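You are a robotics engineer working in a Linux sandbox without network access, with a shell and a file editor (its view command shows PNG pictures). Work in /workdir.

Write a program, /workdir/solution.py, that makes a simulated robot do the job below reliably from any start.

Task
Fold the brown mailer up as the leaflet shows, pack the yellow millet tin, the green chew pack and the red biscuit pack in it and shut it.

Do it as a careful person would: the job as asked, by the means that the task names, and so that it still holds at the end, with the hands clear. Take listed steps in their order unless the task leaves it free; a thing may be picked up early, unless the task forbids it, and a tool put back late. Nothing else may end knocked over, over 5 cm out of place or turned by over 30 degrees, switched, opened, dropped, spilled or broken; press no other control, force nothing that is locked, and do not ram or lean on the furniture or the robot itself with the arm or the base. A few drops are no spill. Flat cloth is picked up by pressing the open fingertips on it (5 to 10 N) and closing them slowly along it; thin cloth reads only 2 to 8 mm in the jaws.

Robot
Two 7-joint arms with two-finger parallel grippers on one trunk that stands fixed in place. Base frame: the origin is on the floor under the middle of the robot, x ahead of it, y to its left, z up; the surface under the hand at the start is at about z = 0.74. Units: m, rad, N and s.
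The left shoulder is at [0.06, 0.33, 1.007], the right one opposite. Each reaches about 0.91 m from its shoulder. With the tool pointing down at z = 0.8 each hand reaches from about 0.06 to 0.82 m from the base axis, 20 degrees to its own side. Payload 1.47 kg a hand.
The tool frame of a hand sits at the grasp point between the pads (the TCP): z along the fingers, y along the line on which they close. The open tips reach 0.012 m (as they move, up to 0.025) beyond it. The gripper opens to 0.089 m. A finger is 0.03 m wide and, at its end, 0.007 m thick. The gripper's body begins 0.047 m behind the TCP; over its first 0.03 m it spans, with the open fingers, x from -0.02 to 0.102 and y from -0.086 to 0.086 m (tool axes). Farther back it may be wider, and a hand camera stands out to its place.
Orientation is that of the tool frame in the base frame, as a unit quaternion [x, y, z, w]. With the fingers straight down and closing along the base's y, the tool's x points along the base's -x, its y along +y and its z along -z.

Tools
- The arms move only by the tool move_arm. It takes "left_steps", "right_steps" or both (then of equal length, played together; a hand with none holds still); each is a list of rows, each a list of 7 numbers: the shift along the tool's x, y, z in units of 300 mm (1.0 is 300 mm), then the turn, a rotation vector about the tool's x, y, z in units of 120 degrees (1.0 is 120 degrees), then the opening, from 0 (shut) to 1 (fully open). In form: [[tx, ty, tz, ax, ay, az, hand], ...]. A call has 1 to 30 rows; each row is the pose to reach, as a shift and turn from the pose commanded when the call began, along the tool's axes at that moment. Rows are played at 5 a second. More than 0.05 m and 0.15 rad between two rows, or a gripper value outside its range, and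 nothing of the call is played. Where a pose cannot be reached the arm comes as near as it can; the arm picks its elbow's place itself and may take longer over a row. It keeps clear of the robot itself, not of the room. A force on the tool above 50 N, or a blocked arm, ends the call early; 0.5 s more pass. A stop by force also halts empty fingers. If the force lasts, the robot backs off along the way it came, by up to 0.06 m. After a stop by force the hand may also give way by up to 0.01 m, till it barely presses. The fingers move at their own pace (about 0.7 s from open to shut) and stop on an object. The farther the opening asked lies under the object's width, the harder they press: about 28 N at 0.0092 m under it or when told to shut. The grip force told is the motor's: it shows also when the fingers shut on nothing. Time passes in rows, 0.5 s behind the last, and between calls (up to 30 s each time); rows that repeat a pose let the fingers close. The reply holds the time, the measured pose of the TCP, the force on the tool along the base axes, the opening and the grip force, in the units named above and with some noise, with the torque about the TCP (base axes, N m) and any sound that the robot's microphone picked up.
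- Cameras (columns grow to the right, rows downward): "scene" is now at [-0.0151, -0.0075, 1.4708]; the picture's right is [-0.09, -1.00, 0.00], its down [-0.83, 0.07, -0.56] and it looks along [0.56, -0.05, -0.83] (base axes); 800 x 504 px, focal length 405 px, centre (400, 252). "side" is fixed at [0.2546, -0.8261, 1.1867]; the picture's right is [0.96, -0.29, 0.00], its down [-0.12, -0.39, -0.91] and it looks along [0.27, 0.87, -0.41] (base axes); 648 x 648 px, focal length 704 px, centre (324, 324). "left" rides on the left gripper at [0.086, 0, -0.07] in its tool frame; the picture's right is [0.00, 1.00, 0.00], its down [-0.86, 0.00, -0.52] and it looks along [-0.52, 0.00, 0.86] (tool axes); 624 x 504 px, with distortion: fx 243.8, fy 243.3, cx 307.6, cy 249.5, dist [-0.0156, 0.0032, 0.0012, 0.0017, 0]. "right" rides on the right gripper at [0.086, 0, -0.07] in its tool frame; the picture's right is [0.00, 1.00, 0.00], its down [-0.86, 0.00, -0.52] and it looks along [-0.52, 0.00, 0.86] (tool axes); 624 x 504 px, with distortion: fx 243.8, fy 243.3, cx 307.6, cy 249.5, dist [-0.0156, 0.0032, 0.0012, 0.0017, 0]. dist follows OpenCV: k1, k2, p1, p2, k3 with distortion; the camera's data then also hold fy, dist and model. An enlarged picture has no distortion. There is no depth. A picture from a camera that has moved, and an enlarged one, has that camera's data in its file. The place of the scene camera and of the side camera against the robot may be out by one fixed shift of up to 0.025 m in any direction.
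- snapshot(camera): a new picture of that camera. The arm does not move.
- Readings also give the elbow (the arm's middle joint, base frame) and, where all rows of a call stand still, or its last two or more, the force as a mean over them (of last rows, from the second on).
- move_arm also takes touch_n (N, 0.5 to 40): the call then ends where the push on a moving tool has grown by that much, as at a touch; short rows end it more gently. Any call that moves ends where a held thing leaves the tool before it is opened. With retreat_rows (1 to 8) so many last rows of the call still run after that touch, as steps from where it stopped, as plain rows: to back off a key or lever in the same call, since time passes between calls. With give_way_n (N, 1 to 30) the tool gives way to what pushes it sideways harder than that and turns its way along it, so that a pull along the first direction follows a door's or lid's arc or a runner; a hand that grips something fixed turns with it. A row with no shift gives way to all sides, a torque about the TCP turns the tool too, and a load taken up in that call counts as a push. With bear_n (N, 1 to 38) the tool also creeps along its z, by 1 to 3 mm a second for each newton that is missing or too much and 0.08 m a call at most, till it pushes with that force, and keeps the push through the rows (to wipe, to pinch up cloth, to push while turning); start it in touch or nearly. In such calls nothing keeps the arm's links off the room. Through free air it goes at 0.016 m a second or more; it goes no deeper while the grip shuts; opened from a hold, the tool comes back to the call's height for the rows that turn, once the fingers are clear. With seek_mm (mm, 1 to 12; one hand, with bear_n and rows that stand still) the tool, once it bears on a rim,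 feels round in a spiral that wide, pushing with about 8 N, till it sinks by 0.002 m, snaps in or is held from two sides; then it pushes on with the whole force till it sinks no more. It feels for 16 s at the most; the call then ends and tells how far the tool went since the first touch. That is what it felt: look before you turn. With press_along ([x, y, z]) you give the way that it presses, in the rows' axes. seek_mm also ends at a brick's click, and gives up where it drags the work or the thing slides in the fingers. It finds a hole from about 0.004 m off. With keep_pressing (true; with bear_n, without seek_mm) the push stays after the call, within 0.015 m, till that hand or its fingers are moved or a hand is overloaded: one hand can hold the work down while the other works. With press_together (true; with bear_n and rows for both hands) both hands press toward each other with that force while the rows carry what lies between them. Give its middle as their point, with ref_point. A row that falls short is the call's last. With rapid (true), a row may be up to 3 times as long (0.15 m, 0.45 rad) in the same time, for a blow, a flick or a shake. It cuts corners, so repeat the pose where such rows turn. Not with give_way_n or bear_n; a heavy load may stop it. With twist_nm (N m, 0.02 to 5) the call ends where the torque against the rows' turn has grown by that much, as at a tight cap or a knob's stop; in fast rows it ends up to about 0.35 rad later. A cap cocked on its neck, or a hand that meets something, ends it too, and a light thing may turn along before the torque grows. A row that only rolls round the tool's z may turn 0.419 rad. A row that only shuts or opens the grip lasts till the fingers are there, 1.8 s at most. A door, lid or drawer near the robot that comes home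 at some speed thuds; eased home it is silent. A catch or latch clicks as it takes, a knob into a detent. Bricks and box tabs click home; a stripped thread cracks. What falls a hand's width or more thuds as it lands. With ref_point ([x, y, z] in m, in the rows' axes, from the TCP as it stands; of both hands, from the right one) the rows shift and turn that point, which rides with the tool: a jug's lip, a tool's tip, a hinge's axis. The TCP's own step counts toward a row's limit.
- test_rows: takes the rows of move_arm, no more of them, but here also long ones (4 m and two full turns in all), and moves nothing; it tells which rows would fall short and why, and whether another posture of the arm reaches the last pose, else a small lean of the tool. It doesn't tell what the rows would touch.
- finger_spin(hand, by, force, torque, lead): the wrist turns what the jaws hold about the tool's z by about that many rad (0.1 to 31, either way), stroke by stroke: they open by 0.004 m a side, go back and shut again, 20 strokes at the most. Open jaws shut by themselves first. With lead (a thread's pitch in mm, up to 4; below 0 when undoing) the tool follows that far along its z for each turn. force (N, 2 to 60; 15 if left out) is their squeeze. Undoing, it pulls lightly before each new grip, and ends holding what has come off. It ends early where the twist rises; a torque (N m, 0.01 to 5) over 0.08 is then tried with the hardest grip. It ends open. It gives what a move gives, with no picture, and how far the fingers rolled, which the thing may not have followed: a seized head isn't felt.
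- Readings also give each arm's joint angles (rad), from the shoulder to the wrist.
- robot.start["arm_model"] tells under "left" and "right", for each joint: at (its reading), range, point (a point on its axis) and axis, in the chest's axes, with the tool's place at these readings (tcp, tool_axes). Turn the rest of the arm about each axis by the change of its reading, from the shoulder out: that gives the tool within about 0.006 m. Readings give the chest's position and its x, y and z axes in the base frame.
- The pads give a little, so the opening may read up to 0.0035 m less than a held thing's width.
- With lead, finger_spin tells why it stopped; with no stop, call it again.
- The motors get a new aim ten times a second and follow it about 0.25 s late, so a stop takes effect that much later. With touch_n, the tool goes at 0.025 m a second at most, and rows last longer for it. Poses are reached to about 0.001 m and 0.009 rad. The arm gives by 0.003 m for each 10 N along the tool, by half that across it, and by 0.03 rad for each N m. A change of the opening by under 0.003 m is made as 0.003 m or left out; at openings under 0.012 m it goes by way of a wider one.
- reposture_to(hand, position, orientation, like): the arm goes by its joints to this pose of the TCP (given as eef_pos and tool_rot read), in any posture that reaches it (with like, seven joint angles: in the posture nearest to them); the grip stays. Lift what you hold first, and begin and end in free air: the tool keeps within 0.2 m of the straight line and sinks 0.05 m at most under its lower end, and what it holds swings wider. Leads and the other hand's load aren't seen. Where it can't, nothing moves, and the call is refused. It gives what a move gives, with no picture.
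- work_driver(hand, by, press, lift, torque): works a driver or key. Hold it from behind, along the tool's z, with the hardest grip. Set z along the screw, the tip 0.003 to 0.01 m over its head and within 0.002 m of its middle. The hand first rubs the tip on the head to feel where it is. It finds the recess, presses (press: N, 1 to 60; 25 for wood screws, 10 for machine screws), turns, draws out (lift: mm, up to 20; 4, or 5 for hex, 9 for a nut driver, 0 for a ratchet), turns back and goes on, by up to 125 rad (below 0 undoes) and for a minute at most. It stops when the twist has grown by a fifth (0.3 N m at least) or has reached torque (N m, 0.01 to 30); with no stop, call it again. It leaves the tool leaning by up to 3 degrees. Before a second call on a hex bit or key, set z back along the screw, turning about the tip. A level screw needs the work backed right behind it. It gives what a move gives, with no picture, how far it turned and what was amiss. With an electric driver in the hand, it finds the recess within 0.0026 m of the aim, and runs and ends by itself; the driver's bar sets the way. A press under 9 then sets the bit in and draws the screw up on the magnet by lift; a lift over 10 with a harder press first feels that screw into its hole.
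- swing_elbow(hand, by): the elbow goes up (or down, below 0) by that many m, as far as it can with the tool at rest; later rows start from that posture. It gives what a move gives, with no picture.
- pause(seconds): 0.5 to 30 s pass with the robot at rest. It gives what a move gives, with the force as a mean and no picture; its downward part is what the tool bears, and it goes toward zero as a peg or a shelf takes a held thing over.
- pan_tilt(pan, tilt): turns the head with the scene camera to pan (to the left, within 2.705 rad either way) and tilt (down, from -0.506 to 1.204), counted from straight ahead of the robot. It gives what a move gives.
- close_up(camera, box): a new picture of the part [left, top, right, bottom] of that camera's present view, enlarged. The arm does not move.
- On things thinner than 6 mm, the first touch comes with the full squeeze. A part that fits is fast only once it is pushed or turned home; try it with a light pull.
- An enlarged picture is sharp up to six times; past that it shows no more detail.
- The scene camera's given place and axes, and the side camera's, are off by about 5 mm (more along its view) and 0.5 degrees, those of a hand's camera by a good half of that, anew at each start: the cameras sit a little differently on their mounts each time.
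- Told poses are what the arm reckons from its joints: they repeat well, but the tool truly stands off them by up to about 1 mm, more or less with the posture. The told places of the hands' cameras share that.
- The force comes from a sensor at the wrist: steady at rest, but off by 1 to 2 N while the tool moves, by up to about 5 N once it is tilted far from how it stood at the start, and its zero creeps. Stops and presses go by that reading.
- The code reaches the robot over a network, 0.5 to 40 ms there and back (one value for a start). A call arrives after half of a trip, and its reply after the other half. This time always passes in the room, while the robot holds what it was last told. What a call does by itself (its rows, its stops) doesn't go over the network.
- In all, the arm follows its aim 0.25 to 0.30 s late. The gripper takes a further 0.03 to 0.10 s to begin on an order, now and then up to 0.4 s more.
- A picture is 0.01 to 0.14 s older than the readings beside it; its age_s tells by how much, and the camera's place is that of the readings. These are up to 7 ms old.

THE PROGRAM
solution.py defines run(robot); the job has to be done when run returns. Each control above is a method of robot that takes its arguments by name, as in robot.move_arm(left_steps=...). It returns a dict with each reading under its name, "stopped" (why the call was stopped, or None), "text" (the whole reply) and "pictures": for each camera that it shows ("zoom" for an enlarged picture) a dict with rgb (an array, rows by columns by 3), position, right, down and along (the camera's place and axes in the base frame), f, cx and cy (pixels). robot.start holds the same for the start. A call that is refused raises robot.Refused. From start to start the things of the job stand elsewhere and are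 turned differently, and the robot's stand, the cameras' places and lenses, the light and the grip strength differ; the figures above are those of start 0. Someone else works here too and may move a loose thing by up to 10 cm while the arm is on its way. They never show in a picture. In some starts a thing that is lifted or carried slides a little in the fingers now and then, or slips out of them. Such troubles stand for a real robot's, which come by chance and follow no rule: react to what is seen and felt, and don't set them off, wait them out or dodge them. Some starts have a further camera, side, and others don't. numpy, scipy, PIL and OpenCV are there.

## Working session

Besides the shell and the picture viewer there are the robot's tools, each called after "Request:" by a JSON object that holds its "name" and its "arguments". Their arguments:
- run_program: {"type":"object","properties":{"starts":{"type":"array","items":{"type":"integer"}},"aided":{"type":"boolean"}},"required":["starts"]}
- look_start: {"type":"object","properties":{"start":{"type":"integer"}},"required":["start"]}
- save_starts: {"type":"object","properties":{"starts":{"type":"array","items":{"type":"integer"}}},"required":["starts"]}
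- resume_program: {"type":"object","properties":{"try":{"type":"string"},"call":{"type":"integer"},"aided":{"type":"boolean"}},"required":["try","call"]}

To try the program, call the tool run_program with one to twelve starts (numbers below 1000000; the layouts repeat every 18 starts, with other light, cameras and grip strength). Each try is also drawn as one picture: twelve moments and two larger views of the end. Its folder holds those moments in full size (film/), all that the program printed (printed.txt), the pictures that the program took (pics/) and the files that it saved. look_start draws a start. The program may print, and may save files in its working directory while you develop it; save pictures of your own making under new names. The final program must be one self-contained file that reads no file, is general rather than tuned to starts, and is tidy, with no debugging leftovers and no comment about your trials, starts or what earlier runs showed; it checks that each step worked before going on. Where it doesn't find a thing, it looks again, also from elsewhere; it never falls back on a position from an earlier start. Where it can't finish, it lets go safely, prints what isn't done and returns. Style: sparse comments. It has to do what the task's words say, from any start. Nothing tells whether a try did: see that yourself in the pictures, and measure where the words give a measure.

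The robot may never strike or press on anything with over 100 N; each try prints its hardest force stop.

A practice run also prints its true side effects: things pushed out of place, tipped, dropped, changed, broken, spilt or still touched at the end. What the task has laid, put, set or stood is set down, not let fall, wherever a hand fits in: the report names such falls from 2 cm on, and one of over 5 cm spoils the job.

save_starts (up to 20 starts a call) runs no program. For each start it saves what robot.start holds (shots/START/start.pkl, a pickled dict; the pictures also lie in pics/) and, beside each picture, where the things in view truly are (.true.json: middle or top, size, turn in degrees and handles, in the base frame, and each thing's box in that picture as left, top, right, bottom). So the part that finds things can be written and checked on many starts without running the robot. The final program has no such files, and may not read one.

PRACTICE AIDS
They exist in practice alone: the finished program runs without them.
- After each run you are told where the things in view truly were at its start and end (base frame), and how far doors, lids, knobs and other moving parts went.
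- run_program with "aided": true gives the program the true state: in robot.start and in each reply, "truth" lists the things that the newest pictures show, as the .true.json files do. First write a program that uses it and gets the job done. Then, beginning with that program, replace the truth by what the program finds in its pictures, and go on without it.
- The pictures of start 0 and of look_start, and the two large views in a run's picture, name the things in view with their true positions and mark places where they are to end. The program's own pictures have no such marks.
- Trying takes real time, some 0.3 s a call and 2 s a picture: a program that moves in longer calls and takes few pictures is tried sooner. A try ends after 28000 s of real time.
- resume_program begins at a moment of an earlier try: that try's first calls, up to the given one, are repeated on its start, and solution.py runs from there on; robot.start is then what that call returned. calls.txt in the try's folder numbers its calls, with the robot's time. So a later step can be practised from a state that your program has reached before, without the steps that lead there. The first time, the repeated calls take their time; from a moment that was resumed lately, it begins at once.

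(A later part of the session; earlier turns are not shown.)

```bash
cd /workdir && cat src/10_head.py src/20_motion.py src/30_blank.py
```

```text
"""Fold the roll-end mailer, pack the three goods in it and shut it.

Lengths are mm and angles degrees. The mailer's frame has its origin on the table under the middle
of the floor panel, x to the right as seen from the front wall, y toward the lid and z up.
"""
import cv2
import numpy as np
from scipy.spatial.transform import Rotation

RIGHT, LEFT = 1, -1
NAME = {RIGHT: "right", LEFT: "left"}
TABLE = 740.0
SPAN = 88.9
HALF = 1.45
FINGER = 5.5


class Failed(Exception):
    pass


def cos(a):
    return np.cos(np.radians(a))


def sin(a):
    return np.sin(np.radians(a))


def wrap(a):
    return (a + 180.0) % 360.0 - 180.0


def turn(axis, a):
    return Rotation.from_rotvec(np.radians(a) * np.asarray(axis, float)).as_matrix()


def rz(a):
    return turn((0, 0, 1), a)


def vec(*v):
    return np.array(v, float)


# A pose is [x, y, z of the point between the fingertips, heading of the hand camera (not wrapped),
# lean of the hand toward x, lean toward y, opening].
def attitude(cam, lean_x=0.0, lean_y=0.0):
    return turn((-lean_y, lean_x, 0), 1.0) @ rz(cam) @ np.diag([1.0, -1.0, -1.0])


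def tip_reach(opening):
    return np.sqrt(55.0 ** 2 - (opening / 2 - 9.0) ** 2) - 29.9


def pose(at, cam, lean=(0, 0), opening=0.0, point=(0, 0, 0)):
    """The pose that puts a point of the tool, given from between the fingertips, at a place."""
    return vec(*(vec(*at) - attitude(cam, *lean) @ vec(*point)), cam, *lean, opening)


def against(point, normal, cam, lean=(0, 0), opening=0.0, finger=0):
    """The pose in which the fingertips, or the one on that side of the tool's y, just touch a face."""
    x, y, z = vec(*normal) @ attitude(cam, *lean)
    middle = finger * (opening + FINGER) / 2
    stand = max(max(15.0 * abs(x) - (s * opening / 2 - middle) * y,
                    15.0 * abs(x) - (s * (opening / 2 + FINGER) - middle) * y,
                    8.0 * abs(x) - (s * (opening / 2 + 13.0) - middle) * y + 10.0 * z)
                for s in ([finger] if finger else [-1, 1]))
    return pose(vec(*point) + stand * vec(*normal), cam, lean, opening, (0, middle, 0))


def moved(p, dx=0.0, dy=0.0, dz=0.0, opening=None):
    q = p + vec(dx, dy, dz, 0, 0, 0, 0)
    q[6] = p[6] if opening is None else opening
    return q


class Frame:
    """A frame on the table. With side LEFT it is mirrored, so that one plan serves both ends."""

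    def __init__(self, x=0.0, y=0.0, yaw=-90.0, side=RIGHT):
        self.origin, self.yaw, self.side = vec(x, y, TABLE), -90.0 + wrap(yaw + 90.0), side
        self.axes = rz(yaw) @ np.diag([side, 1.0, 1.0])

    def of(self, side):
        return Frame(*self.origin[:2], self.yaw, side)

    def heading(self, cam):
        return cam if self.side == RIGHT else -180.0 - cam

    def to_base(self, p):
        lean = self.axes[:2, :2] @ p[4:6]
        return vec(*(self.origin + self.axes @ p[:3]), self.heading(p[3]) + self.yaw, *lean, p[6])

    def from_base(self, p):
        lean = self.axes[:2, :2].T @ p[4:6]
        return vec(*self.local(p[:3]), self.heading(p[3] - self.yaw), *lean, p[6])

    def local(self, points):
        return (np.asarray(points) - self.origin) @ self.axes

    def world(self, points):
        return np.asarray(points) @ self.axes.T + self.origin


class Hand:
    def __init__(self, rig, side):
        self.rig, self.side, self.name = rig, side, NAME[side]
        self.aim = vec(0, 0, 0, -180, 0, 0, 0)
        self.aim = self.measured()
        self.zero = np.zeros(3)

    def read(self, key):
        return np.array(self.rig.reply[f"{self.name}_{key}"], float)

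    def width(self):
        return 1000.0 * float(self.read("width"))

    def measured(self):
        axes = Rotation.from_quat(self.read("tool_rot")).as_matrix()
        back = -axes[:, 2]
        tilt = np.degrees(np.arctan2(np.hypot(*back[:2]), back[2]))
        lean = back[:2] / max(np.hypot(*back[:2]), 1e-9) * tilt
        x = turn((-lean[1], lean[0], 0), -1.0) @ axes[:, 0]
        cam = self.aim[3] + wrap(np.degrees(np.arctan2(x[1], x[0])) - self.aim[3])
        tip = 1000.0 * self.read("eef_pos") - back * tip_reach(self.width())
        return vec(*tip, cam, *lean, self.width())

    def tare(self):
        self.zero = self.read("ft_force")

    def force(self, frame):
        return (self.read("ft_force") - self.zero) @ frame.axes

    def at(self, frame):
        return frame.from_base(self.aim)

    def felt(self, frame):
        return frame.from_base(self.measured())

    def go(self, frame, *poses, step=30.0, settle=0, **options):
        return self.rig.move(frame, {self: poses}, step, settle, **options)

    def unwind(self, frame, goal):
        """Go to a pose in free air by the joints, ending with the elbow up."""
        goal = frame.to_base(moved(goal, opening=self.aim[6]))
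        place, axes = self.rig.tcp(goal)
        roll = np.radians(-247.0 - Frame(side=self.side).from_base(goal)[3])
        self.rig.reply = self.rig.robot.reposture_to(
            hand=self.name, position=(place / 1000).tolist(), orientation=Rotation.from_matrix(axes).as_quat().tolist(),
            like=[0.82, -0.37, -0.51, 2.28, -0.19, 1.19, float(roll)])
        self.aim = goal
        if self.rig.reply["stopped"]:
            self.rig.resync(self.rig.hands.values())
            raise Failed("the arm was stopped on its way")

    def bear(self, frame, force, rounds=8):
        """Shift the aim until what the hand touches pushes back with this force."""
        for _ in range(rounds):
            excess = self.force(frame) - force
            if np.abs(excess).max() < 1.0 + 0.04 * np.linalg.norm(force):
                break
            self.go(frame, moved(self.at(frame), *np.clip(0.45 * excess, -8, 8)), step=4, settle=1)


class Rig:
    def __init__(self, robot):
        self.robot, self.reply = robot, robot.start
        self.hands = {side: Hand(self, side) for side in (RIGHT, LEFT)}

    @staticmethod
    def tcp(p):
        axes = attitude(*p[3:6])
        return p[:3] - axes[:, 2] * tip_reach(p[6]), axes

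    def move(self, frame, plans, step=30.0, settle=0, **options):
        """Lead hands through lists of poses of equal length. False if the call was stopped."""
        hands = list(plans)
        last = [h.aim for h in hands]
        path = []
        for goals in zip(*(plans[h] for h in hands)):
            goals = [frame.to_base(g) for g in goals]
            need = max(max(np.linalg.norm((g - p)[:3]) / step, np.abs((g - p)[3:6]).sum() / 7.5,
                           abs((g - p)[6]) / 25.0) for g, p in zip(goals, last))
            n = max(1, int(np.ceil(need - 1e-6)))
            path += [[p + (g - p) * (k + 1) / n for g, p in zip(goals, last)] for k in range(n)]
            last = goals
        path += [last] * settle
        for start in range(0, len(path), 30):
            if not self.play(hands, path[start:start + 30], options):
                return False
        return True

    def play(self, hands, path, options):
        steps = {}
        for i, hand in enumerate(hands):
            place, axes = self.tcp(hand.aim)
            rows = []
            for p in (row[i] for row in path):
                to, rot = self.tcp(p)
                spin = Rotation.from_matrix(axes.T @ rot).as_rotvec(degrees=True)
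                rows.append([*((to - place) @ axes / 300.0), *(spin / 120.0), np.clip(p[6] / SPAN, 0, 1)])
            steps[f"{hand.name}_steps"] = np.array(rows).tolist()
        self.reply = self.robot.move_arm(**steps, **options)
        for hand, p in zip(hands, path[-1]):
            hand.aim = p
        whole = not self.reply["stopped"] and "out of reach" not in self.reply["text"]
        if not whole:
            self.resync(self.hands.values() if self.reply["stopped"] else hands)
        return whole

    @staticmethod
    def resync(hands):
        for hand in hands:
            hand.aim = hand.measured()


def blank_panels():
    """name: (parent, point on the hinge, direction away from the hinge, outline), lying flat."""
    def both(half):
        return half + [(-x, y) for x, y in reversed(half)]

    ear = [(95, 59.5), (145, 59.5), (148, 62.5), (148, 106), (123, 118.5), (95, 120)]
    wing = [(87.4, 124.5), (98, 126), (110, 131.5), (123, 141), (135, 155), (145, 170), (145, 206), (87.4, 226)]
    notch = [(11, -122.3), (9.5, -116.8), (5.5, -112.8), (0.1, -111.3)]
    flap = [(83, 232), (83, 270), (81.3, 278.4), (76.6, 285.6), (69.4, 290.3), (61, 292)]
    panels = {
        "floor": (None, (0, 0), (0, 0), both([(98.3, -56.3), (98.3, 56.3)])),
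        "front": ("floor", (0, -56.3), (0, -1), both([(96.3, -56.3), (96.3, -122.3)] + notch)),
        "back": ("floor", (0, 56.3), (0, 1), both([(96.3, 56.3), (96.3, 122.8)])),
        "lid": ("back", (0, 122.8), (0, 1), both([(88, 122.8), (88, 232)])),
        "flap": ("lid", (0, 232), (0, 1), both(flap)),
    }
    for s in (RIGHT, LEFT):
        for name, parent, hinge, outline in (
                ("front ear", "front", 95, [(x, -y) for x, y in ear]),
                ("back ear", "back", 95, ear),
                ("wing", "lid", 87.4, wing),
                ("outer", "floor", 98.3, [(98.3, -57.8), (164.4, -57.8), (164.4, 57.8), (98.3, 57.8)]),
                ("top", ("outer", s), 164.4, [(164.4, -54.3), (171, -54.3), (171, 54.3), (164.4, 54.3)]),
                ("inner", ("top", s), 171, [(171, -54.3), (236, -51.5), (236, 51.5), (171, 54.3)])):
            panels[name, s] = (parent, (s * hinge, 0), (s, 0), [(s * x, y) for x, y in outline])
    return panels


PANELS = blank_panels()


def placements(angles):
    """Rotation and shift that take each panel from the flat blank to its place at these fold angles."""
    out = {}
    for name, (parent, hinge, away, _) in PANELS.items():
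        rot, shift = out.get(parent, (np.eye(3), np.zeros(3)))
        fold = turn((away[1], -away[0], 0), angles.get(name, 0.0))
        pivot = vec(*hinge, HALF)
        out[name] = rot @ fold, shift + rot @ (pivot - fold @ pivot)
    return out



class Crease:
    """A hinge seen end-on: a panel that lay along `away` folds toward `toward`."""

    def __init__(self, point, away, toward=(0, 0, 1)):
        self.point, self.away, self.toward = vec(*point), vec(*away), vec(*toward)

    def along(self, a):
        return self.away * cos(a) + self.toward * sin(a)

    def outward(self, a):
        return self.along(a - 90.0)

    def at(self, a, r, off=0.0):
        return self.point + r * self.along(a) + off * self.outward(a)

    def push(self, a, r, cam, lean=(0, 0), off=0.0):
        return against(self.at(a, r, HALF + off), self.outward(a), cam, lean)
```

```bash
cd /workdir && cat src/60_fold.py dev/harness.py dev/model.py mk.sh out.sh
```

```text
UP = vec(0, 0, 1)
PARK = (250, 0, 230)


class Folder:
    """Steps are planned for the right hand, in a frame that is mirrored for the left one."""

    def __init__(self, rig):
        self.rig, self.frame = rig, None

    def end(self, side):
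        return self.rig.hands[side], self.frame.of(side)

    def park(self, side, cam=None):
        hand, home = self.rig.hands[side], Frame(450, 0, side=side)
        p = hand.at(home)
        goal = pose(PARK, np.clip(p[3], -360, -120) if cam is None else cam, opening=p[6])
        hand.go(home, moved(p, dz=max(0, 170 - p[2])), pose(PARK, np.clip(p[3], -360, -120), opening=p[6]))
        hand.unwind(home, goal)

    def reach(self, side, goal, height=170.0):
        """Come to a pose from above, having turned the wrist well off to the hand's own side."""
        hand, f = self.end(side)
        if abs(goal[3] - hand.at(f)[3]) > 45:
            self.park(side, goal[3])
        p = hand.at(f)
        hand.go(f, moved(p, dz=max(0, height - p[2])), moved(goal, dz=max(0, height - goal[2])), goal, settle=2)
        hand.tare()

    def hold(self, side, x, y, force=18.0, lean=(28, 0), cam=-360, opening=0.0, z=2 * HALF, height=170.0):
        hand, f = self.end(side)
        spot = against((x, y, z), UP, cam, lean, opening)
        self.reach(side, moved(spot, dz=12), height)
        hand.go(f, moved(spot, dz=-2), step=5, settle=1)
        hand.bear(f, force * UP)

    def let_go(self, side):
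        hand, f = self.end(side)
        hand.go(f, moved(hand.felt(f), dz=1), moved(hand.felt(f), dz=15), step=5)

    def engage(self, hand, f, out, preload, table):
        """Creep against a cut edge until it pushes back, with the tip kept on the table if it stands there."""
        for _ in range(14):
            force = hand.force(f)
            lack = preload + 0.8 * table - force @ out
            if abs(lack) < 0.8:
                return True
            sink = np.clip(0.4 * (force[2] - 2.5), -1.5, 1.0) - 0.2 * lack / preload if table else 0.0
            hand.go(f, moved(hand.at(f), *(sink * UP - np.clip(0.5 * lack, -2, 2) * out)), step=1, settle=1)
        return False

    def carry(self, hand, f, crease, radius, angles, preload):
        """Lead the engaged edge round its crease. Returns the last angle at which it was still felt."""
        held = angles[0]
        for a0, a1 in zip(angles, angles[1:]):
            start = moved(hand.at(f), *-crease.at(a0, radius))
            hand.go(f, *(moved(start, *crease.at(a, radius - 0.3)) for a in np.linspace(a0, a1, 5)[1:]), step=10, settle=1)
            force = hand.force(f)
            print(f'carry {a1:.0f} rad={force @ crease.along(a1):.1f} tan={force @ crease.outward(a1):.1f}', hand.felt(f)[:3])
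            if np.linalg.norm(force) < 0.7:
                hand.go(f, moved(hand.at(f), *(25 * crease.away + 5 * UP)), step=8)
                return 0.0
            held = a1
            lack = preload * np.interp(a1, (30, 60), (1.0, 0.4)) - force @ crease.along(a1)
            hand.go(f, moved(hand.at(f), *-np.clip(0.4 * lack, -2, 1.5) * crease.along(a1)))
        return held

    def ease_off(self, hand, f, crease, radius, a0, a1):
        start = moved(hand.at(f), *-crease.at(a0, radius))
        way = [moved(start, *crease.at(a, radius)) for a in np.linspace(a0, a1, 6)[1:]]
        hand.go(f, *way, moved(way[-1], *20 * crease.along(min(a1, 30))), step=12)

    def pry(self, side, crease, radius, cam, preload, top, slant=0.0):
        """Raise a flat panel with the back of a finger. Friction on the cut edge lifts it just far
        enough to leave it standing off the table; then the finger takes it from lower down."""
        hand, f = self.end(side)
        out = rz(slant) @ crease.away

        def beside(gap, z):
            return pose(crease.at(0, radius + gap) + FINGER * out + (z - HALF) * UP, cam)

        self.reach(side, beside(10, 14))
        for attempt in range(5):
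            hand.go(f, beside(4, 10), beside(4, -1), step=4, settle=2)
            print(self.engage(hand, f, out, preload + attempt, True), hand.force(f), hand.felt(f))
            held = self.carry(hand, f, crease, radius, (0, 1, 2.5, 6, 14, 25, 37), preload + attempt)
            self.ease_off(hand, f, crease, radius, held, min(held, 10))
            self.dev.say('rest')
            hand.go(f, beside(18, 3.5), step=8, settle=2)
            hand.tare()
            if held > 30:
                break
        hand.go(f, beside(7, 3.5), step=4, settle=1)
        print(self.engage(hand, f, out, 3.0, False), hand.force(f), hand.felt(f))
        self.dev.say('engaged')
        held = self.carry(hand, f, crease, radius, [9] + [a for a in (17, 27, 38, 50, 65, 80) if a < top - 5] + [top], 4.0)
        if held < top:
            raise Failed("lost the edge")
        self.ease_off(hand, f, crease, radius, top, 0.645 * (top - 17.5))

    def lift_front(self, side):
        hand, f = self.end(side)
        crease = Crease((50, -56.3, HALF), (0, -1, 0))
        self.reach(side, pose((50, -150, 15), -270, (0, -12)))
        hand.go(f, pose((50, -146, -8), -270, (0, -12)), pose((50, -139, -8), -270, (0, -12)), step=8, settle=2)
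        print(self.engage(hand, f, crease.away, 5.5, False), hand.force(f), hand.felt(f))
        self.carry(hand, f, crease, 66, (0, 8, 16, 26, 38, 52, 70), 5.5)

    def overfold(self, side, sense, top):
        """Push the front (sense -1) or back wall well past upright, so that it springs back to upright."""
        hand, f = self.end(side)

        def finger(a, x=55.0, r=56.0, off=0.0):
            crease = Crease((x, sense * 56.3, HALF), (0, sense, 0))
            lean = np.interp(a, (110, 122, 147), (0, 15, 5)) if sense > 0 else np.interp(a, (80, 120), (-12, 0))
            if sense < 0:
                return crease.push(a, r, -270, (0, lean))
            return pose(crease.at(a, r, HALF + off) + FINGER * crease.away, -360, (8, lean))

        far = (128, 148) if sense > 0 else (50, 56)
        if sense > 0:
            self.reach(side, finger(36, far[0], far[1] + 25), 0)
            hand.go(f, finger(36, *far), step=10)
        self.dev.say('at wall')
        hand.go(f, *(finger(a, *far) for a in np.linspace(36 if sense > 0 else 72, 122, 18)), step=12, settle=1)
        self.dev.say('122')
        hand.go(f, finger(124, 55, far[1] - 3), finger(126), step=10, settle=1)
        self.dev.say('126')
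        for a in (135, 141, top):
            hand.go(f, finger(a), step=4, settle=1)
            self.dev.say(f'over {a}')
        self.dev.shot('over')
        hand.go(f, finger(135), finger(122), finger(120, 55, far[1] - 3), finger(118, *far),
                *(finger(a, *far) for a in np.linspace(110, 72, 6)), finger(72, far[0], far[1] + 30), step=12)
        self.dev.say('free')

    def fold_ear(self, side, sense, wall, top):
        hand, f = self.end(side)
        crease = Crease((95, sense * (56.3 + 36 * cos(wall)), HALF + 36 * sin(wall)), (1, 0, 0),
                        (0, -sense * sin(wall), cos(wall)))

        def finger(a, r=38.0):
            return crease.push(a, r, -270, (55, -sense * np.interp(a, (60, 150), (0, 12))))

        self.reach(side, moved(finger(-30), 60, 0, 15))
        hand.go(f, finger(-30), step=15)
        self.dev.say('at ear')
        for a0, a1 in ((-30, 90), (90, top)):
            hand.go(f, *(finger(a) for a in np.linspace(a0, a1, 12)), step=8, settle=1)
            self.dev.say(f'ear {a1}')
        hand.go(f, *(finger(a) for a in np.linspace(top, 80, 8)), moved(finger(80), 50, 0, 35), step=10)
        self.dev.say('free')

    @staticmethod
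    def on_front(angle, x=40.0, r=32.0, opening=0.0):
        return pose(Crease((x, -56.3, HALF), (0, -1, 0)).at(angle, r), -360, (0, angle - 90), opening)

    def grip_front(self, side, angle):
        hand, f = self.end(side)
        self.reach(side, self.on_front(angle, r=85, opening=50))
        hand.go(f, self.on_front(angle, opening=50), step=12)
        hand.go(f, self.on_front(angle, opening=8), self.on_front(angle), settle=3)
        self.dev.say(f'grip w={hand.width():.1f}')

    def erect(self, side):
        """Press on the top edges of both ears and close the fingers, which draws both long walls upright."""
        hand, f = self.end(side)
        self.reach(side, pose((99, 0, 82), -360, opening=80))
        for opening, z in ((80, 62), (74, 57), (68, 53), (62, 49), (58, 45), (58, 41)):
            hand.go(f, pose((99, 0, z), -360, opening=opening), step=3, settle=1)
            self.dev.say(f'erect {opening} z={hand.felt(f)[2]:.1f}')

    def pinch_end(self, side):
        hand, f = self.end(side)
        self.reach(side, pose((96, 0, 90), -90, opening=44))
        hand.go(f, pose((96, 0, 28), -90, opening=44), step=15)
        hand.go(f, pose((95, 0, 28), -90, opening=14), pose((95, 0, 28), -90), settle=3)
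        self.dev.say(f'pinch w={hand.width():.1f}')

    def roll(self, side):
        """Stand the outer wall up, turn the inner wall over it with one finger while the other backs it, and pinch."""
        hand, f = self.end(side)
        holder, g = self.end(-side)
        outer = Crease((98.3, 6, HALF), (1, 0, 0))
        top, inner = Crease((98.3, 6, 67.55), (0, 0, 1), (-1, 0, 0)), Crease((91.7, 6, 67.55), (0, 0, 1), (-1, 0, 0))

        def finger(crease, a, r, out, opening, front=-35):
            return against(crease.at(a, r, HALF), crease.outward(a), -270, (out, front), opening, -1)

        def backed(a):
            out, opening = np.interp(a, (90, 170), (20, 0)), 50.0
            for _ in range(4):
                p = finger(inner, a, np.interp(a, (90, 160), (46, 36)), out, opening)
                opening += 100.2 - (p[:3] + attitude(*p[3:6]) @ vec(0, opening / 2, 0))[0]
            return p

        wide = backed(90)[6]

        def under(a):
            lean = np.interp(a, (30, 90), (40, 20)), np.interp(a, (15, 70), (0, -35))
            opening = np.interp(a, (35, 80), (0, wide))
            return pose(outer.at(a, 119, HALF), -270, lean, opening, (0, -opening / 2 - FINGER, 0))

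        self.reach(side, moved(under(5), 45, 0, 5))
        held = holder.at(g)
        holder.go(g, moved(held, dz=10) + vec(0, 0, 0, 0, 4.5, 0, 0), step=4, settle=1)
        self.dev.say('lifted')
        hand.go(f, under(5), step=10)
        self.dev.say('under')
        holder.go(g, moved(held, dz=-2), step=4, settle=1)
        self.dev.say('down')
        for a0, a1 in ((5, 30), (30, 60), (60, 90)):
            hand.go(f, *(under(a) for a in np.linspace(a0, a1, 7)), step=12, settle=1)
            self.dev.say(f'outer {a1}')
        for a0, a1 in ((0, 45), (45, 90)):
            hand.go(f, *(finger(top, a, 52.6, 20, wide) for a in np.linspace(a0, a1, 6)), step=8, settle=1)
            self.dev.say(f'roll {a1}')
        for a0, a1 in ((90, 115), (115, 140), (140, 160), (160, 172)):
            hand.go(f, *(backed(a) for a in np.linspace(a0, a1, 6)), step=5, settle=1)
            self.dev.say(f'roll {a1} w={hand.width():.1f} g={hand.read("finger_force")}')
        p = backed(180)
        hand.go(f, p, moved(p, opening=0), settle=3)
        self.dev.say(f'pinch w={hand.width():.1f}')
        self.drop_front(side)
        self.dev.say('free')
        spot = against((93, -6, 70), UP, -270, (0, -28))
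        hand.go(f, moved(spot, dz=14), settle=3)
        hand.tare()
        hand.go(f, moved(spot, dz=-1), step=4, settle=1)
        for force in (12, 24):
            hand.bear(f, force * UP)
            self.dev.say(f'seat z={hand.felt(f)[2] - spot[2] + 70:.1f}')
        self.let_go(side)

    def drop_front(self, side):
        hand, f = self.end(side)
        p = hand.felt(f)
        hand.go(f, moved(p, opening=0), moved(p, opening=30), settle=2)
        hand.go(f, moved(p, *-60 * attitude(*p[3:6])[:, 2], opening=30), step=15)

import pickle, time as _time
np.set_printoptions(precision=1, suppress=True, linewidth=220)
_TN={'front wall':'front','back wall':'back','lid':'lid','tuck flap':'flap'}
for _s,_n in NAME.items():
    for _a,_b in (('front ear','front ear'),('back ear','back ear'),('lid wing','wing'),('outer wall','outer'),('wall top','top'),('inner wall','inner')):
        _TN[f'{_n} {_a}']=(_b,_s)
def short(k): return k if isinstance(k,str) else NAME[k[1]][0].upper()+k[0].replace(' ear','E').replace('front','f').replace('back','b')
class Spy:
    """wraps the robot: keeps the truth, logs odd replies"""
    def __init__(s,robot):
        s._r=robot; s.start=robot.start; s.Refused=robot.Refused; s.th={}; s.ang={}; s.fresh=set(); s.calls=0; s.note(robot.start); s.pics=[]; s.cams={}
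    def note(s,r):
        if 'truth' in r:
            s.fresh=set()
            for t in r['truth']:
                s.th[t['name']]=t
                if 'now' in t: k=_TN[t['name'][13:]]; s.ang[k]=t['now']; s.fresh.add(k)
    def __getattr__(s,name):
        f=getattr(s._r,name)
        def call(*a,**k):
            r=f(*a,**k); s.calls+=1; s.note(r)
            if name in('move_arm','pause','reposture_to','swing_elbow'):
                ex=[l for l in r['text'].split('\n') if not l.startswith(('stops so','time','left_','right_','left joints','right joints','chest','head','truth'))]
                if ex: print(f'  >>#{s.calls}',' | '.join(ex)[:260])
            for n,p in r.get('pictures',{}).items():
                if n in('scene','side'): s.cams[n]=p
            return r
        return call
    def frame(s):
        m=s.th['brown mailer']; A=[[0,0]]; B=[m['centre'][:2]]
        for n,t in s.th.items():
            k=_TN.get(n[13:])
            if k in s.fresh and (k in('front','back') or k[0]=='outer'): A.append(PANELS[k][1]); B.append(t['pivot'][:2])
        A=np.array(A,float); B=np.array(B)*1000; a=A-A.mean(0); b=B-B.mean(0)
        yaw=m['yaw']
        if len(A)>2:
            y2=np.degrees(np.arctan2((a[:,0]*b[:,1]-a[:,1]*b[:,0]).sum(),(a*b).sum())); yaw+=np.clip(wrap(y2-yaw),-0.45,0.45)
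        return Frame(*(B.mean(0)-rz(yaw)[:2,:2]@A.mean(0)),yaw)
class Dev:
    def __init__(s,job): s.j=job; s.spy=job.rig.robot
    def say(s,tag='',near=True):
        j=s.j; f=j.frame; spy=s.spy; t=spy.frame(); m=spy.th['brown mailer']
        out=f"#{spy.calls} {tag} d{f.local(t.origin)[:2]}/{wrap(t.yaw-f.yaw):.1f}"+(f" tilt{m['tilt']}" if m.get('tilt') else '')
        old=getattr(s,'old',{}); ch={k:v for k,v in spy.ang.items() if abs(v-old.get(k,0))>1.0 or tag.startswith('CHECK') and abs(v)>1.5}; s.old={**old,**ch}
        out+=' '+' '.join(f"{short(k)}={v:.0f}" for k,v in ch.items())
        for h in j.rig.hands.values():
            F=h.force(f)
            if np.abs(F).max()>0.8: out+=f" F{h.name[0]}{F}"
        if near:
            ps={h.name:h.measured() for h in j.rig.hands.values()}; qs={h.name:h.read('joint angles') for h in j.rig.hands.values()}
            hh=hand_hand(ps['left'],ps['right']); aa,low=arm_arm(qs,ps)
            if hh[0]<25: out+=f" !hh{hh[0]:.0f}{hh[1]}"
            if aa<25: out+=f" !aa{aa:.0f}"
            if low<25: out+=f" !low{low:.0f}"
            for n,p in ps.items():
                if abs(qs[n][6])>2.9: out+=f" !q7{n[0]}{qs[n][6]:.1f}"
                c={k:v for k,v in hand_card(p,t,spy.ang).items() if v<8 and k[0]!='tip'}
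                if c: out+=f" !{n[0]}:"+','.join(f"{k[0]}-{short(k[1])}{v:.0f}" for k,v in c.items())
                z=min((v[:,2].min()-740,k) for k,v in cloud(p).items() if k!='tip')
                if z[0]<15: out+=f" !{n[0]}z{z[0]:.0f}{z[1]}"
        print(out)
    def q(s):
        print('   ',' '.join(h.name[0]+str(np.round(h.read('joint angles'),2).tolist()) for h in s.j.rig.hands.values()))
    def shot(s,tag='',cam='side',at=(0,30,70),half=260):
        spy=s.spy; c=spy.cams.get(cam) or spy.start['pictures'].get(cam)
        if c is None: c=spy.snapshot(camera=cam)['pictures'][cam]
        v=s.j.frame.world(at)/1000-np.array(c['position']); z=v@c['along']
        u=c['cx']+c['f']*(v@c['right'])/z; w=c['cy']+c['f']*(v@c['down'])/z; d=c['f']*half/1000/z
        H,W=c['rgb'].shape[:2]; e=d*H/W
        r=spy.close_up(camera=cam,box=[int(max(0,u-d)),int(max(0,w-e)),int(min(W,u+d)),int(min(H,w+e))])
        im=r['pictures']['zoom']['rgb']; im=cv2.resize(im,(int(im.shape[1]*420/im.shape[0]),420),interpolation=cv2.INTER_AREA)
        im=((im/255.)**0.8*255).astype('u1'); cv2.putText(im,f'{spy.calls} {tag}',(4,16),0,0.55,(255,255,0),2); spy.pics.append(im)
        rows=[[]]
        for p in spy.pics[-12:]:
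            if sum(q.shape[1] for q in rows[-1])+p.shape[1]>1760: rows.append([])
            rows[-1].append(p)
        W=max(sum(q.shape[1] for q in r) for r in rows)
        cv2.imwrite('shots.png',np.vstack([np.pad(np.hstack(r),((0,0),(0,W-sum(q.shape[1] for q in r)),(0,0))) for r in rows])[...,::-1])

def start(robot,cams=None):
    spy=Spy(robot); j=Folder(Rig(spy)); j.frame=Frame(450,0)
    for h in j.rig.hands.values():
        q=h.read('joint angles'); own=Frame(side=h.side); p=own.from_base(h.aim)
        p[3]=(-235-np.degrees(q[6]))+wrap(p[3]+235+np.degrees(q[6])); h.aim=own.to_base(p)
    if 'brown mailer' not in spy.th: spy.snapshot(camera='scene')
    j.frame=spy.frame(); j.dev=Dev(j); return j,spy
import numpy as np
from scipy.spatial.transform import Rotation as _R
_AM={'left':{'at':[0.75032,-0.27838,-0.09966,2.03418,-0.02793,1.38492,-2.48133],'point':[[0.06,0.33,0.0],[0.06,0.33,0.0],[0.0011,0.3849,0.2817],[0.0414,0.3545,0.2961],[0.32,0.1411,0.3088],[0.32,0.1411,0.3088],[0.38,0.0946,0.2118]],'axis':[[0.0,0.0,-1.0],[0.6819,0.7314,0.0],[0.201,-0.1874,-0.9615],[0.6086,0.793,-0.0273],[-0.7765,0.6023,0.1851],[0.6129,0.7901,0.0002],[0.0002,-0.0003,1.0]],'tcp':[0.38,0.0946,0.062]},
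'right':{'at':[1.32296,-0.70337,-0.73688,2.12564,-0.44942,1.57603,-2.42653],'point':[[0.06,-0.33,0.0],[0.06,-0.33,0.0],[0.0135,-0.5137,0.2234],[0.055,-0.4936,0.2486],[0.3354,-0.2947,0.3202],[0.3354,-0.2947,0.3202],[0.3928,-0.2449,0.2232]],'axis':[[0.0,0.0,1.0],[-0.9695,0.2452,0.0],[-0.1586,-0.6271,0.7626],[-0.5923,0.6784,0.4347],[0.755,0.6557,0.0054],[-0.6557,0.755,0.0003],[-0.0001,0.0003,-1.0]],'tcp':[0.3927,-0.2448,0.0735]}}
def fk(h,q):
    m=_AM[h]; R=np.eye(3); t=np.zeros(3); P=[]; A=[]
    for i in range(7):
        p=np.array(m['point'][i])*1000+[0,0,1007]; a=np.array(m['axis'][i]); a=a/np.linalg.norm(a)
        P.append(R@p+t); A.append(R@a)
        Ri=_R.from_rotvec(a*(q[i]-m['at'][i])).as_matrix(); t=t+R@(p-Ri@p); R=R@Ri
    return np.array(P),np.array(A),R@(np.array(m['tcp'])*1000+[0,0,1007])+t,R@np.diag([-1.,1,-1])
def capsules(h,q):
    P,A,tcp,R=fk(h,q); f=A[4]*np.sign(A[4]@(P[4]-P[3])); w=P[6]-R[:,2]*97
    return [(P[3],P[4]-f*170,55),(P[4]-f*170,P[4],50),(P[4]-A[5]*35,P[4]+A[5]*35,48),(P[4],w,42),(w,P[6],42),(P[1],P[2],65)]
def _box(x0,x1,y0,y1,z0,z1,x2=None,d=4.):
    n=lambda a,b:np.linspace(a,b,max(2,int(abs(b-a)/d)+2))
    X,Y,Z=np.meshgrid(n(x0,x1),n(y0,y1),n(z0,z1),indexing='ij'); m=np.ones(X.shape,bool); m[1:-1,1:-1,1:-1]=False
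    if x2: X=X*(x2+(1-x2)*(Z-z0)/(z1-z0))
    return np.stack([X[m],Y[m],Z[m]],1)
def _bar(a,b,r,hx):
    a,b=np.array(a,float),np.array(b,float); L=np.linalg.norm(b-a); u=(b-a)/L; v=np.array([-u[1],u[0]])
    B=_box(-hx,hx,-r,r,-r*0.7,L+r*0.7); yz=a+B[:,1:2]*v+B[:,2:3]*u
    return np.c_[B[:,0],yz]
_cache={}
def hand_cloud(o):
    k=int(round(o))
    if k not in _cache:
        w=k/2; t=np.sqrt(55**2-(w-9)**2)-29.9; parts={}
        tips=[];fing=[]
        for s in (1,-1):
            tips.append(_box(-15,15,w,w+6,t-40,t,d=3)*[1,s,1]); tips.append(_box(-8,8,w+6,w+13,t-40,t-10,d=3)*[1,s,1])
            ko=np.array([w+26,t-61]); d=ko-[35,-91]; d/=np.linalg.norm(d); el=np.array([35,-91])+d*46+np.array([d[1],-d[0]])*20
            fing+= [b*[1,s,1] for b in (_bar((w+11,t-46),ko,6,8),_bar((w+11,t-46),(20,-76),6,14),_bar(ko,el,6,6),_bar(el,(35,-91),6,6))]
        parts['tip']=np.vstack(tips); parts['link']=np.vstack(fing)
        parts['body']=np.vstack([_box(-25,25,-52,52,-150,-47,38/25,6),_box(-57,-34,-18,18,-121,-83,d=6)])
        parts['cam']=np.vstack([_box(76,106,-13,13,-100,-64,d=6),np.linspace((35,0,-128),(85,0,-92),12)])
        a=np.linspace(0,6.28,30); parts['wrist']=np.array([(39*np.cos(b),39*np.sin(b),z) for b in a for z in np.arange(-250,-145,10)])
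        _cache[k]=parts
    return _cache[k]
from scipy.spatial import cKDTree
def cloud(p):
    c,R=Rig.tcp(p); return {k:v@R.T+c for k,v in hand_cloud(max(p[6],0)).items()}
def hand_hand(p,q):
    A,B=cloud(p),cloud(q); T=cKDTree(np.vstack(list(B.values())))
    return min((T.query(v)[0].min(),k) for k,v in A.items())
def _seg(P,a,b):
    t=np.clip((P-a)@(b-a)/max((b-a)@(b-a),1e-9),0,1); return np.linalg.norm(P-a-t[:,None]*(b-a),axis=1)
def arm_arm(qs,ps):
    C={h:capsules(h,qs[h]) for h in qs}; best=1e9; low=1e9
    for h,o in (('left','right'),('right','left')):
        H=np.vstack(list(cloud(ps[o]).values()))
        for a,b,r in C[h]:
            best=min(best,_seg(H,a,b).min()-r); low=min(low,min(a[2],b[2])-r-740)
            for c,d,s in C[o]: best=min(best,_seg(np.linspace(c,d,12),a,b).min()-r-s)
    return best,low
def hand_card(p,frame,angles):
    out={}; C={k:frame.of(RIGHT).local(v) for k,v in cloud(p).items()}
    for name,(R,t) in placements(angles).items():
        poly=np.array(PANELS[name][3],float); a=poly; b=np.roll(poly,-1,0)
        for k,v in C.items():
            L=(v-t)@R; near=np.abs(L[:,2]-HALF)<30
            if not near.any(): continue
            L=L[near]; e=b-a; D=L[:,None,:2]-a; u=np.clip((D*e).sum(2)/(e*e).sum(1),0,1); d=np.linalg.norm(D-u[...,None]*e,axis=2).min(1)
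            cr=((a[:,1]>L[:,None,1])!=(b[:,1]>L[:,None,1]))&(L[:,None,0]<a[:,0]+(L[:,None,1]-a[:,1])*e[:,0]/np.where(e[:,1]==0,1e-9,e[:,1]))
            d[cr.sum(1)%2==1]=0
            m=np.hypot(d,np.maximum(np.abs(L[:,2]-HALF)-HALF,0)).min()
            if m<20: out[(k,name)]=round(float(m),1)
    return out
#!/bin/bash
cd /workdir
if [ -n "$1" ]; then cat src/*.py dev/model.py dev/harness.py "$@" > solution.py; else cat src/*.py > solution.py; fi
python3 -m py_compile solution.py && wc -l solution.py
#!/bin/bash
# the part of the last run's print that the tool's reply cut off
f=$(ls -d /workdir/runs/* | tail -1)/printed.txt; n=$(wc -c < $f); head -c $(( n > 2900 ? n - 2900 : 0 )) $f | cut -c1-${1:-200}
```

```bash
cd /workdir && cat dev/t1.py dev/t2.py dev/t3.py dev/clr.py dev/ik2.py; cat dev/ik.py; ls runs pics; python3 -c "
import json
d=json.load(open('shots/0/pics/000_scene.true.json'))
for t in d['things']: print(json.dumps(t)[:420])
"
```

```text
def slide(j,side,dy):
    hand,f=j.end(side); j.hold(side,0,-3,force=6,height=0); hand.go(f,moved(hand.at(f),0,dy*1.2),step=6,settle=1); j.let_go(side); j.frame=j.rig.robot.frame()
def run(robot):
    j,spy=start(robot); d=j.dev
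    j.hold(LEFT,0,-3,height=0); d.say('hold'); j.frame=spy.frame()
    j.pry(RIGHT,Crease((120,56.3,HALF),(0,1,0)),158.4,-379,6,100,-19); d.say('back up')
    j.let_go(LEFT); j.hold(LEFT,185,0,force=20,opening=88,lean=(25,0)); d.say('hold'); j.frame=spy.frame()
    j.overfold(RIGHT,1,150)
    j.park(RIGHT,-270); j.let_go(LEFT); j.hold(LEFT,0,-3,force=6); j.let_go(LEFT); slide(j,LEFT,80); d.say('CHECK walls'); d.shot('walls')
    for s in (RIGHT,LEFT):
        j.hold(-s,20,-3,force=14); j.frame=spy.frame()
        j.fold_ear(s,-1,spy.ang['front'],165); j.fold_ear(s,1,spy.ang['back'],165)
        j.park(s,-360); j.let_go(-s); j.park(-s,-270); spy.snapshot(camera='scene'); d.say('CHECK ears'); d.shot('ears',at=(0,0,50),half=200)
def run(robot):
    j,spy=start(robot); d=j.dev; s=RIGHT
    j.park(s,-270); j.park(-s,-90)
    j.pinch_end(-s); j.frame=spy.frame()
    j.roll(s)
    j.park(s); j.drop_front(-s); j.park(-s); spy.snapshot(camera='scene'); d.say('CHECK end'); d.shot('end',at=(0,0,90),half=200); d.shot('end','scene',at=(0,0,90),half=220)
def run(robot):
    j,spy=start(robot); d=j.dev; s=LEFT
    hand,f=j.end(s); o,g=j.end(-s)
    j.reach(s,pose((94,0,85),-360,(0,-10)))
    hand.go(f,pose((94,0,70),-360,(0,-10)),step=4,settle=1)
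    for F in (8,16,28,3):
        hand.bear(f,F*UP); d.say(f'press {F} z={hand.felt(f)[2]:.1f}')
    j.reach(-s,pose((101,22,80),-360,(10,-25)))
    for k in range(7):
        o.go(g,pose((101,22-1.0*k,62-2.5*k),-360,(10,-25)),step=3,settle=1); d.say(f'ear {o.felt(g)[:3]}')
    for F in (8,16,28,3):
        hand.bear(f,F*UP); d.say(f'press {F} z={hand.felt(f)[2]:.1f}')
    j.let_go(s); j.let_go(-s); d.say('CHECK')
exec(open('/workdir/dev/ik.py').read().split("if __name__")[0])
F=Frame(480,0)
def clear(p,ang,skip=()):
    b=F.to_base(p); c={k:v for k,v in hand_card(b,F,ang).items() if not (k[0]=='tip' and k[1] in skip)}
    z=min(v[:,2].min()-743 for k,v in cloud(b).items() if k!='tip')
    m=min(c.items(),key=lambda t:t[1]) if c else (None,20)
    return m,round(z)
if __name__=='__main__':
  for sense,name in ((1,'back ear'),(-1,'front ear')):
    for lean,r,h,fr in ((55,38,36,12),(62,38,42,0),(65,38,44,0),(65,38,44,10),(70,38,48,0),(70,38,48,10)):
        out=[]
        for a in (-25,30,60,90,120,150):
            worst=((None,99),99)
            for wall in ((70,92) if a<=90 else (62,80,92)):
                plan=80
                c=Crease((95,sense*(56.3+h*cos(plan)),HALF+h*sin(plan)),(1,0,0),(0,-sense*sin(plan),cos(plan)))
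                p=c.push(a,r,-270,(lean,-sense*np.interp(a,(60,150),(0,fr))))
                ang={'back':wall if sense>0 else 75,'front':80 if sense>0 else wall,(name,1):max(a,0)}
                if sense<0: ang['back ear',1]=80
                m,z=clear(p,ang,[(name,1)])
                if m[1]<worst[0][1]: worst=(m,z)
            out.append(f"{a}:{worst[0][1]:.0f}"+(f"({worst[0][0][0]}-{worst[0][0][1] if isinstance(worst[0][0][1],str) else worst[0][0][1][0]})" if worst[0][1]<8 else '')+f" z{worst[1]}")
        print(name,lean,r,h,fr,' | '.join(out))
exec(open('/workdir/dev/ik.py').read().split("if __name__")[0])
for lean in (60,70,80):
  show(f'hor180 {lean}',[pose((250,0,200),-180,(lean,0)),pose((85,0,80),-180,(lean,0))],(420,460,500,540))
show('hor360',[pose((250,0,200),-360,(75,0)),pose((85,0,80),-360,(75,0))],(420,460,500,540))
show('earB180',[pose((135,90,40),-180,(60,0)),pose((100,20,40),-180,(55,-15)),pose((58,32,40),-180,(45,-28))],(420,460,500,540))
show('earB270',[pose((135,90,42),-270,(65,0)),pose((58,32,42),-270,(65,-10))],(420,460,500,540))
import numpy as np
for f in ('src/10_head.py','src/20_motion.py','src/30_blank.py','dev/model.py'): exec(open('/workdir/'+f).read())
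LO=np.array([-3.054,-2.025,-3.054,-0.052,-3.054,-1.658,-3.054]); HI=np.array([3.054,2.059,3.054,3.159,3.054,3.107,3.054])
def ik(p,q0,h='right',nom=None,it=60):
    c,R=Rig.tcp(p); q=np.array(q0,float)
    for k in range(it):
        P,A,t,Q=fk(h,q); e=np.r_[c-t,200*Rotation.from_matrix(R@Q.T).as_rotvec()]
        J=np.vstack([np.cross(A,t-P).T,200*A.T]); Ji=J.T@np.linalg.inv(J@J.T+30*np.eye(6))
        d=Ji@e
        if nom is not None and k<it-10: d+=(np.eye(7)-Ji@J)@((nom-q)*[1,1,1,0,1,0,0])*0.3
        q=np.clip(q+d*min(1,0.3/max(np.abs(d).max(),1e-9)),LO,HI)
        if nom is None and np.abs(e).max()<0.05: break
    return q,np.abs(e).max()
NOM=np.array([0.8,-0.3,-0.5,1.8,-0.3,1.7,0])
def track(poses,x0,y0=0,nom=NOM):
    f=Frame(x0,y0); p0=f.to_base(pose((240,-20,230),poses[0][3])); q=NOM.copy(); q[6]=np.radians(-poses[0][3]-230)
    q,e=ik(p0,q,nom=NOM); out=[]
    for p in poses:
        p=f.to_base(p)
        for k in range(1,7): q,e=ik(p0+(p-p0)*k/6,q,nom=nom,it=20)
        p0=p; out.append((q.copy(),e))
    return out
def show(tag,poses,xs=(385,510)):
    for x0 in xs:
        o=track(poses,x0); m=min((np.minimum(q-LO,HI-q).min(),int(np.minimum(q-LO,HI-q).argmin())+1) for q,e in o)
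        low=min(min(min(a[2],b[2])-r-740 for a,b,r in capsules('right',q)) for q,e in o)
        print(f'{tag:14s} x0={x0} err={max(e for q,e in o):.1f} margin={m[0]:.2f}(j{m[1]}) low={low:.0f} q={np.round(o[-1][0],2)} elbow={fk("right",o[-1][0])[0][3].round()}')
if __name__=='__main__':
    for cam in (-90,-180,-270,-360): show(f'park{cam}',[pose((240,-20,230),cam)],(450,))
    show('hold',[pose((-10,0,10),-360,(25,0))])
    show('pryF',[pose((40,-128,0),-180),pose((40,-80,60),-180)])
    show('pryB',[pose((122,222,0),-199)]); show('pryB2',[pose((122,222,0),-379)])
    show('overF',[pose((65,-100,30),-270,(57,-30)),pose((65,-70,55),-270,(45,-12)),pose((65,-5,42),-270,(15,0))])
    show('overB',[pose((65,105,30),-270,(57,30)),pose((65,70,55),-270,(45,12)),pose((65,5,42),-270,(15,0))])
    show('earF',[pose((135,-90,35),-270,(55,0)),pose((58,-32,35),-270,(55,0))])
    show('earB',[pose((135,90,35),-270,(55,0)),pose((58,32,35),-270,(55,0))])
    show('pryS',[pose((245,0,0),-270)])
    show('pryS90',[pose((245,0,0),-90)])
    show('roll',[pose((150,0,110),-90,(25,0)),pose((70,0,55),-90,(25,0)),pose((95,0,20),-90)])
    show('wing',[pose((135,90,115),-270,(80,0)),pose((45,40,115),-270,(70,-20))])
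    show('wing90',[pose((135,90,115),-90,(80,0))])
    show('wing180',[pose((135,90,115),-180,(80,0))])
    show('flapTop',[pose((0,75,195),-180,(0,7)),pose((0,60,190),-180,(0,-45)),pose((0,50,170),-180,(0,-95))],(385,450,510))
    show('flapTop360',[pose((0,75,195),-360,(0,7)),pose((0,60,190),-360,(0,-45)),pose((0,50,170),-360,(0,-95))],(385,450,510))
    show('straddle',[pose((20,-20,100),-360,(0,-17))]); show('straddle180',[pose((20,-20,100),-180,(0,-17))])
pics:
a.png
m.png
m2.png
rect.png
sheet0.png
sheet1.png
sil.png
tops.png

runs:
002_start0
003_start0
004_start4
005_start4
006_start4
007_start4
008_start16
009_start16
010_start4
011_start4
012_start4
013_start4
014_start4
015_start16
016_start0
017_start0
018_start0
019_start0
020_start0
021_start0
022_start0
023_start0
024_start0
025_start0
026_start0
027_start0
028_start0
029_start0
030_start0
031_start0
032_start0
{"name": "brown mailer", "centre": [0.453, -0.07, 0.741], "size": [0.196, 0.113, 0.003], "yaw": -69.0, "tilt": 0, "foot_top_z": [0.74, 0.743], "box": [359, 217, 464, 290]}
{"name": "yellow millet tin", "centre": [0.6, 0.274, 0.748], "size": [0.051, 0.051, 0.017], "yaw": 97.0, "tilt": 0, "foot_top_z": [0.74, 0.757], "box": [244, 197, 268, 218]}
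{"name": "brown mailer inside", "top": [0.457, -0.068, 0.743], "size": [0.152, 0.086], "yaw": -69.0}
{"name": "green chew pack", "centre": [0.386, -0.354, 0.748], "size": [0.075, 0.034, 0.017], "yaw": 30.0, "tilt": 0, "foot_top_z": [0.74, 0.757], "box": [530, 248, 570, 285]}
{"name": "red biscuit pack", "centre": [0.571, -0.404, 0.748], "size": [0.06, 0.042, 0.017], "yaw": -151.0, "tilt": 0, "foot_top_z": [0.74, 0.757], "box": [532, 184, 565, 212]}
{"name": "brown mailer left wall top", "centre": [0.393, 0.087, 0.741], "moves": "turns", "axis": [0.93, 0.36, 0.0], "pivot": [0.394, 0.084, 0.741], "now": 0.0, "shut_open": [90.0, 0.0], "box": [327, 260, 349, 303]}
{"name": "brown mailer left inner wall", "centre": [0.38, 0.12, 0.741], "handles": [[0.371, 0.143, 0.741]], "moves": "turns", "axis": [0.93, 0.36, 0.0], "pivot": [0.392, 0.09, 0.741], "now": 0.0, "shut_open": [90.0, 0.0], "box": [299, 262, 346, 314]}
{"name": "brown mailer left outer wall", "centre": [0.406, 0.053, 0.741], "moves": "turns", "axis": [0.93, 0.36, 0.0], "pivot": [0.418, 0.022, 0.741], "now": -0.0, "shut_open": [90.0, 0.0], "box": [329, 248, 380, 303]}
{"name": "brown mailer right front ear", "centre": [0.414, -0.213, 0.741], "handles": [[0.425, -0.23, 0.741]], "moves": "turns", "axis": [-0.93, -0.36, 0.0], "pivot": [0.403, -0.191, 0.741], "now": -0.0, "shut_open": [90.0, 0.0], "box": [463, 247, 495, 277]}
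{"name": "brown mailer left front ear", "centre": [0.328, 0.011, 0.741], "handles": [[0.325, 0.03, 0.741]], "moves": "turns", "axis": [0.93, 0.36, 0.0], "pivot": [0.335, -0.014, 0.741], "now": -0.0, "shut_open": [90.0, 0.0], "box": [359, 290, 395, 320]}
{"name": "brown mailer left back ear", "centre": [0.493, 0.074, 0.741], "handles": [[0.482, 0.091, 0.741]], "moves": "turns", "axis": [0.93, 0.36, 0.0], "pivot": [0.504, 0.051, 0.741], "now": 0.0, "shut_open": [90.0, 0.0], "box": [330, 227, 359, 255]}
{"name": "brown mailer right outer wall", "centre": [0.501, -0.192, 0.741], "moves": "turns", "axis": [-0.93, -0.36, 0.0], "pivot": [0.489, -0.161, 0.741], "now": -0.0, "shut_open": [90.0, 0.0], "box": [439, 207, 490, 254]}
{"name": "brown mailer right wall top", "centre": [0.514, -0.226, 0.741], "moves": "turns", "axis": [-0.93, -0.36, 0.0], "pivot": [0.513, -0.223, 0.741], "now": 0.0, "shut_open": [90.0, 0.0], "box": [464, 207, 492, 242]}
{"name": "brown mailer right inner wall", "centre": [0.527, -0.26, 0.741], "handles": [[0.536, -0.283, 0.741]], "moves": "turns", "axis": [-0.93, -0.36, 0.0], "pivot": [0.515, -0.229, 0.741], "now": 0.0, "shut_open": [90.0, 0.0], "box": [467, 199, 515, 241]}
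{"name": "brown mailer front wall", "centre": [0.37, -0.102, 0.741], "moves": "turns", "axis": [-0.36, 0.93, 0.0], "pivot": [0.401, -0.09, 0.741], "now": 0.0, "shut_open": [90.0, 0.0], "box": [381, 254, 479, 316]}
{"name": "brown mailer left lid wing", "centre": [0.579, 0.098, 0.741], "handles": [[0.581, 0.125, 0.741]], "moves": "turns", "axis": [0.93, 0.36, 0.0], "pivot": [0.586, 0.075, 0.741], "now": 0.0, "shut_open": [90.0, 0.0], "box": [316, 194, 351, 225]}
```

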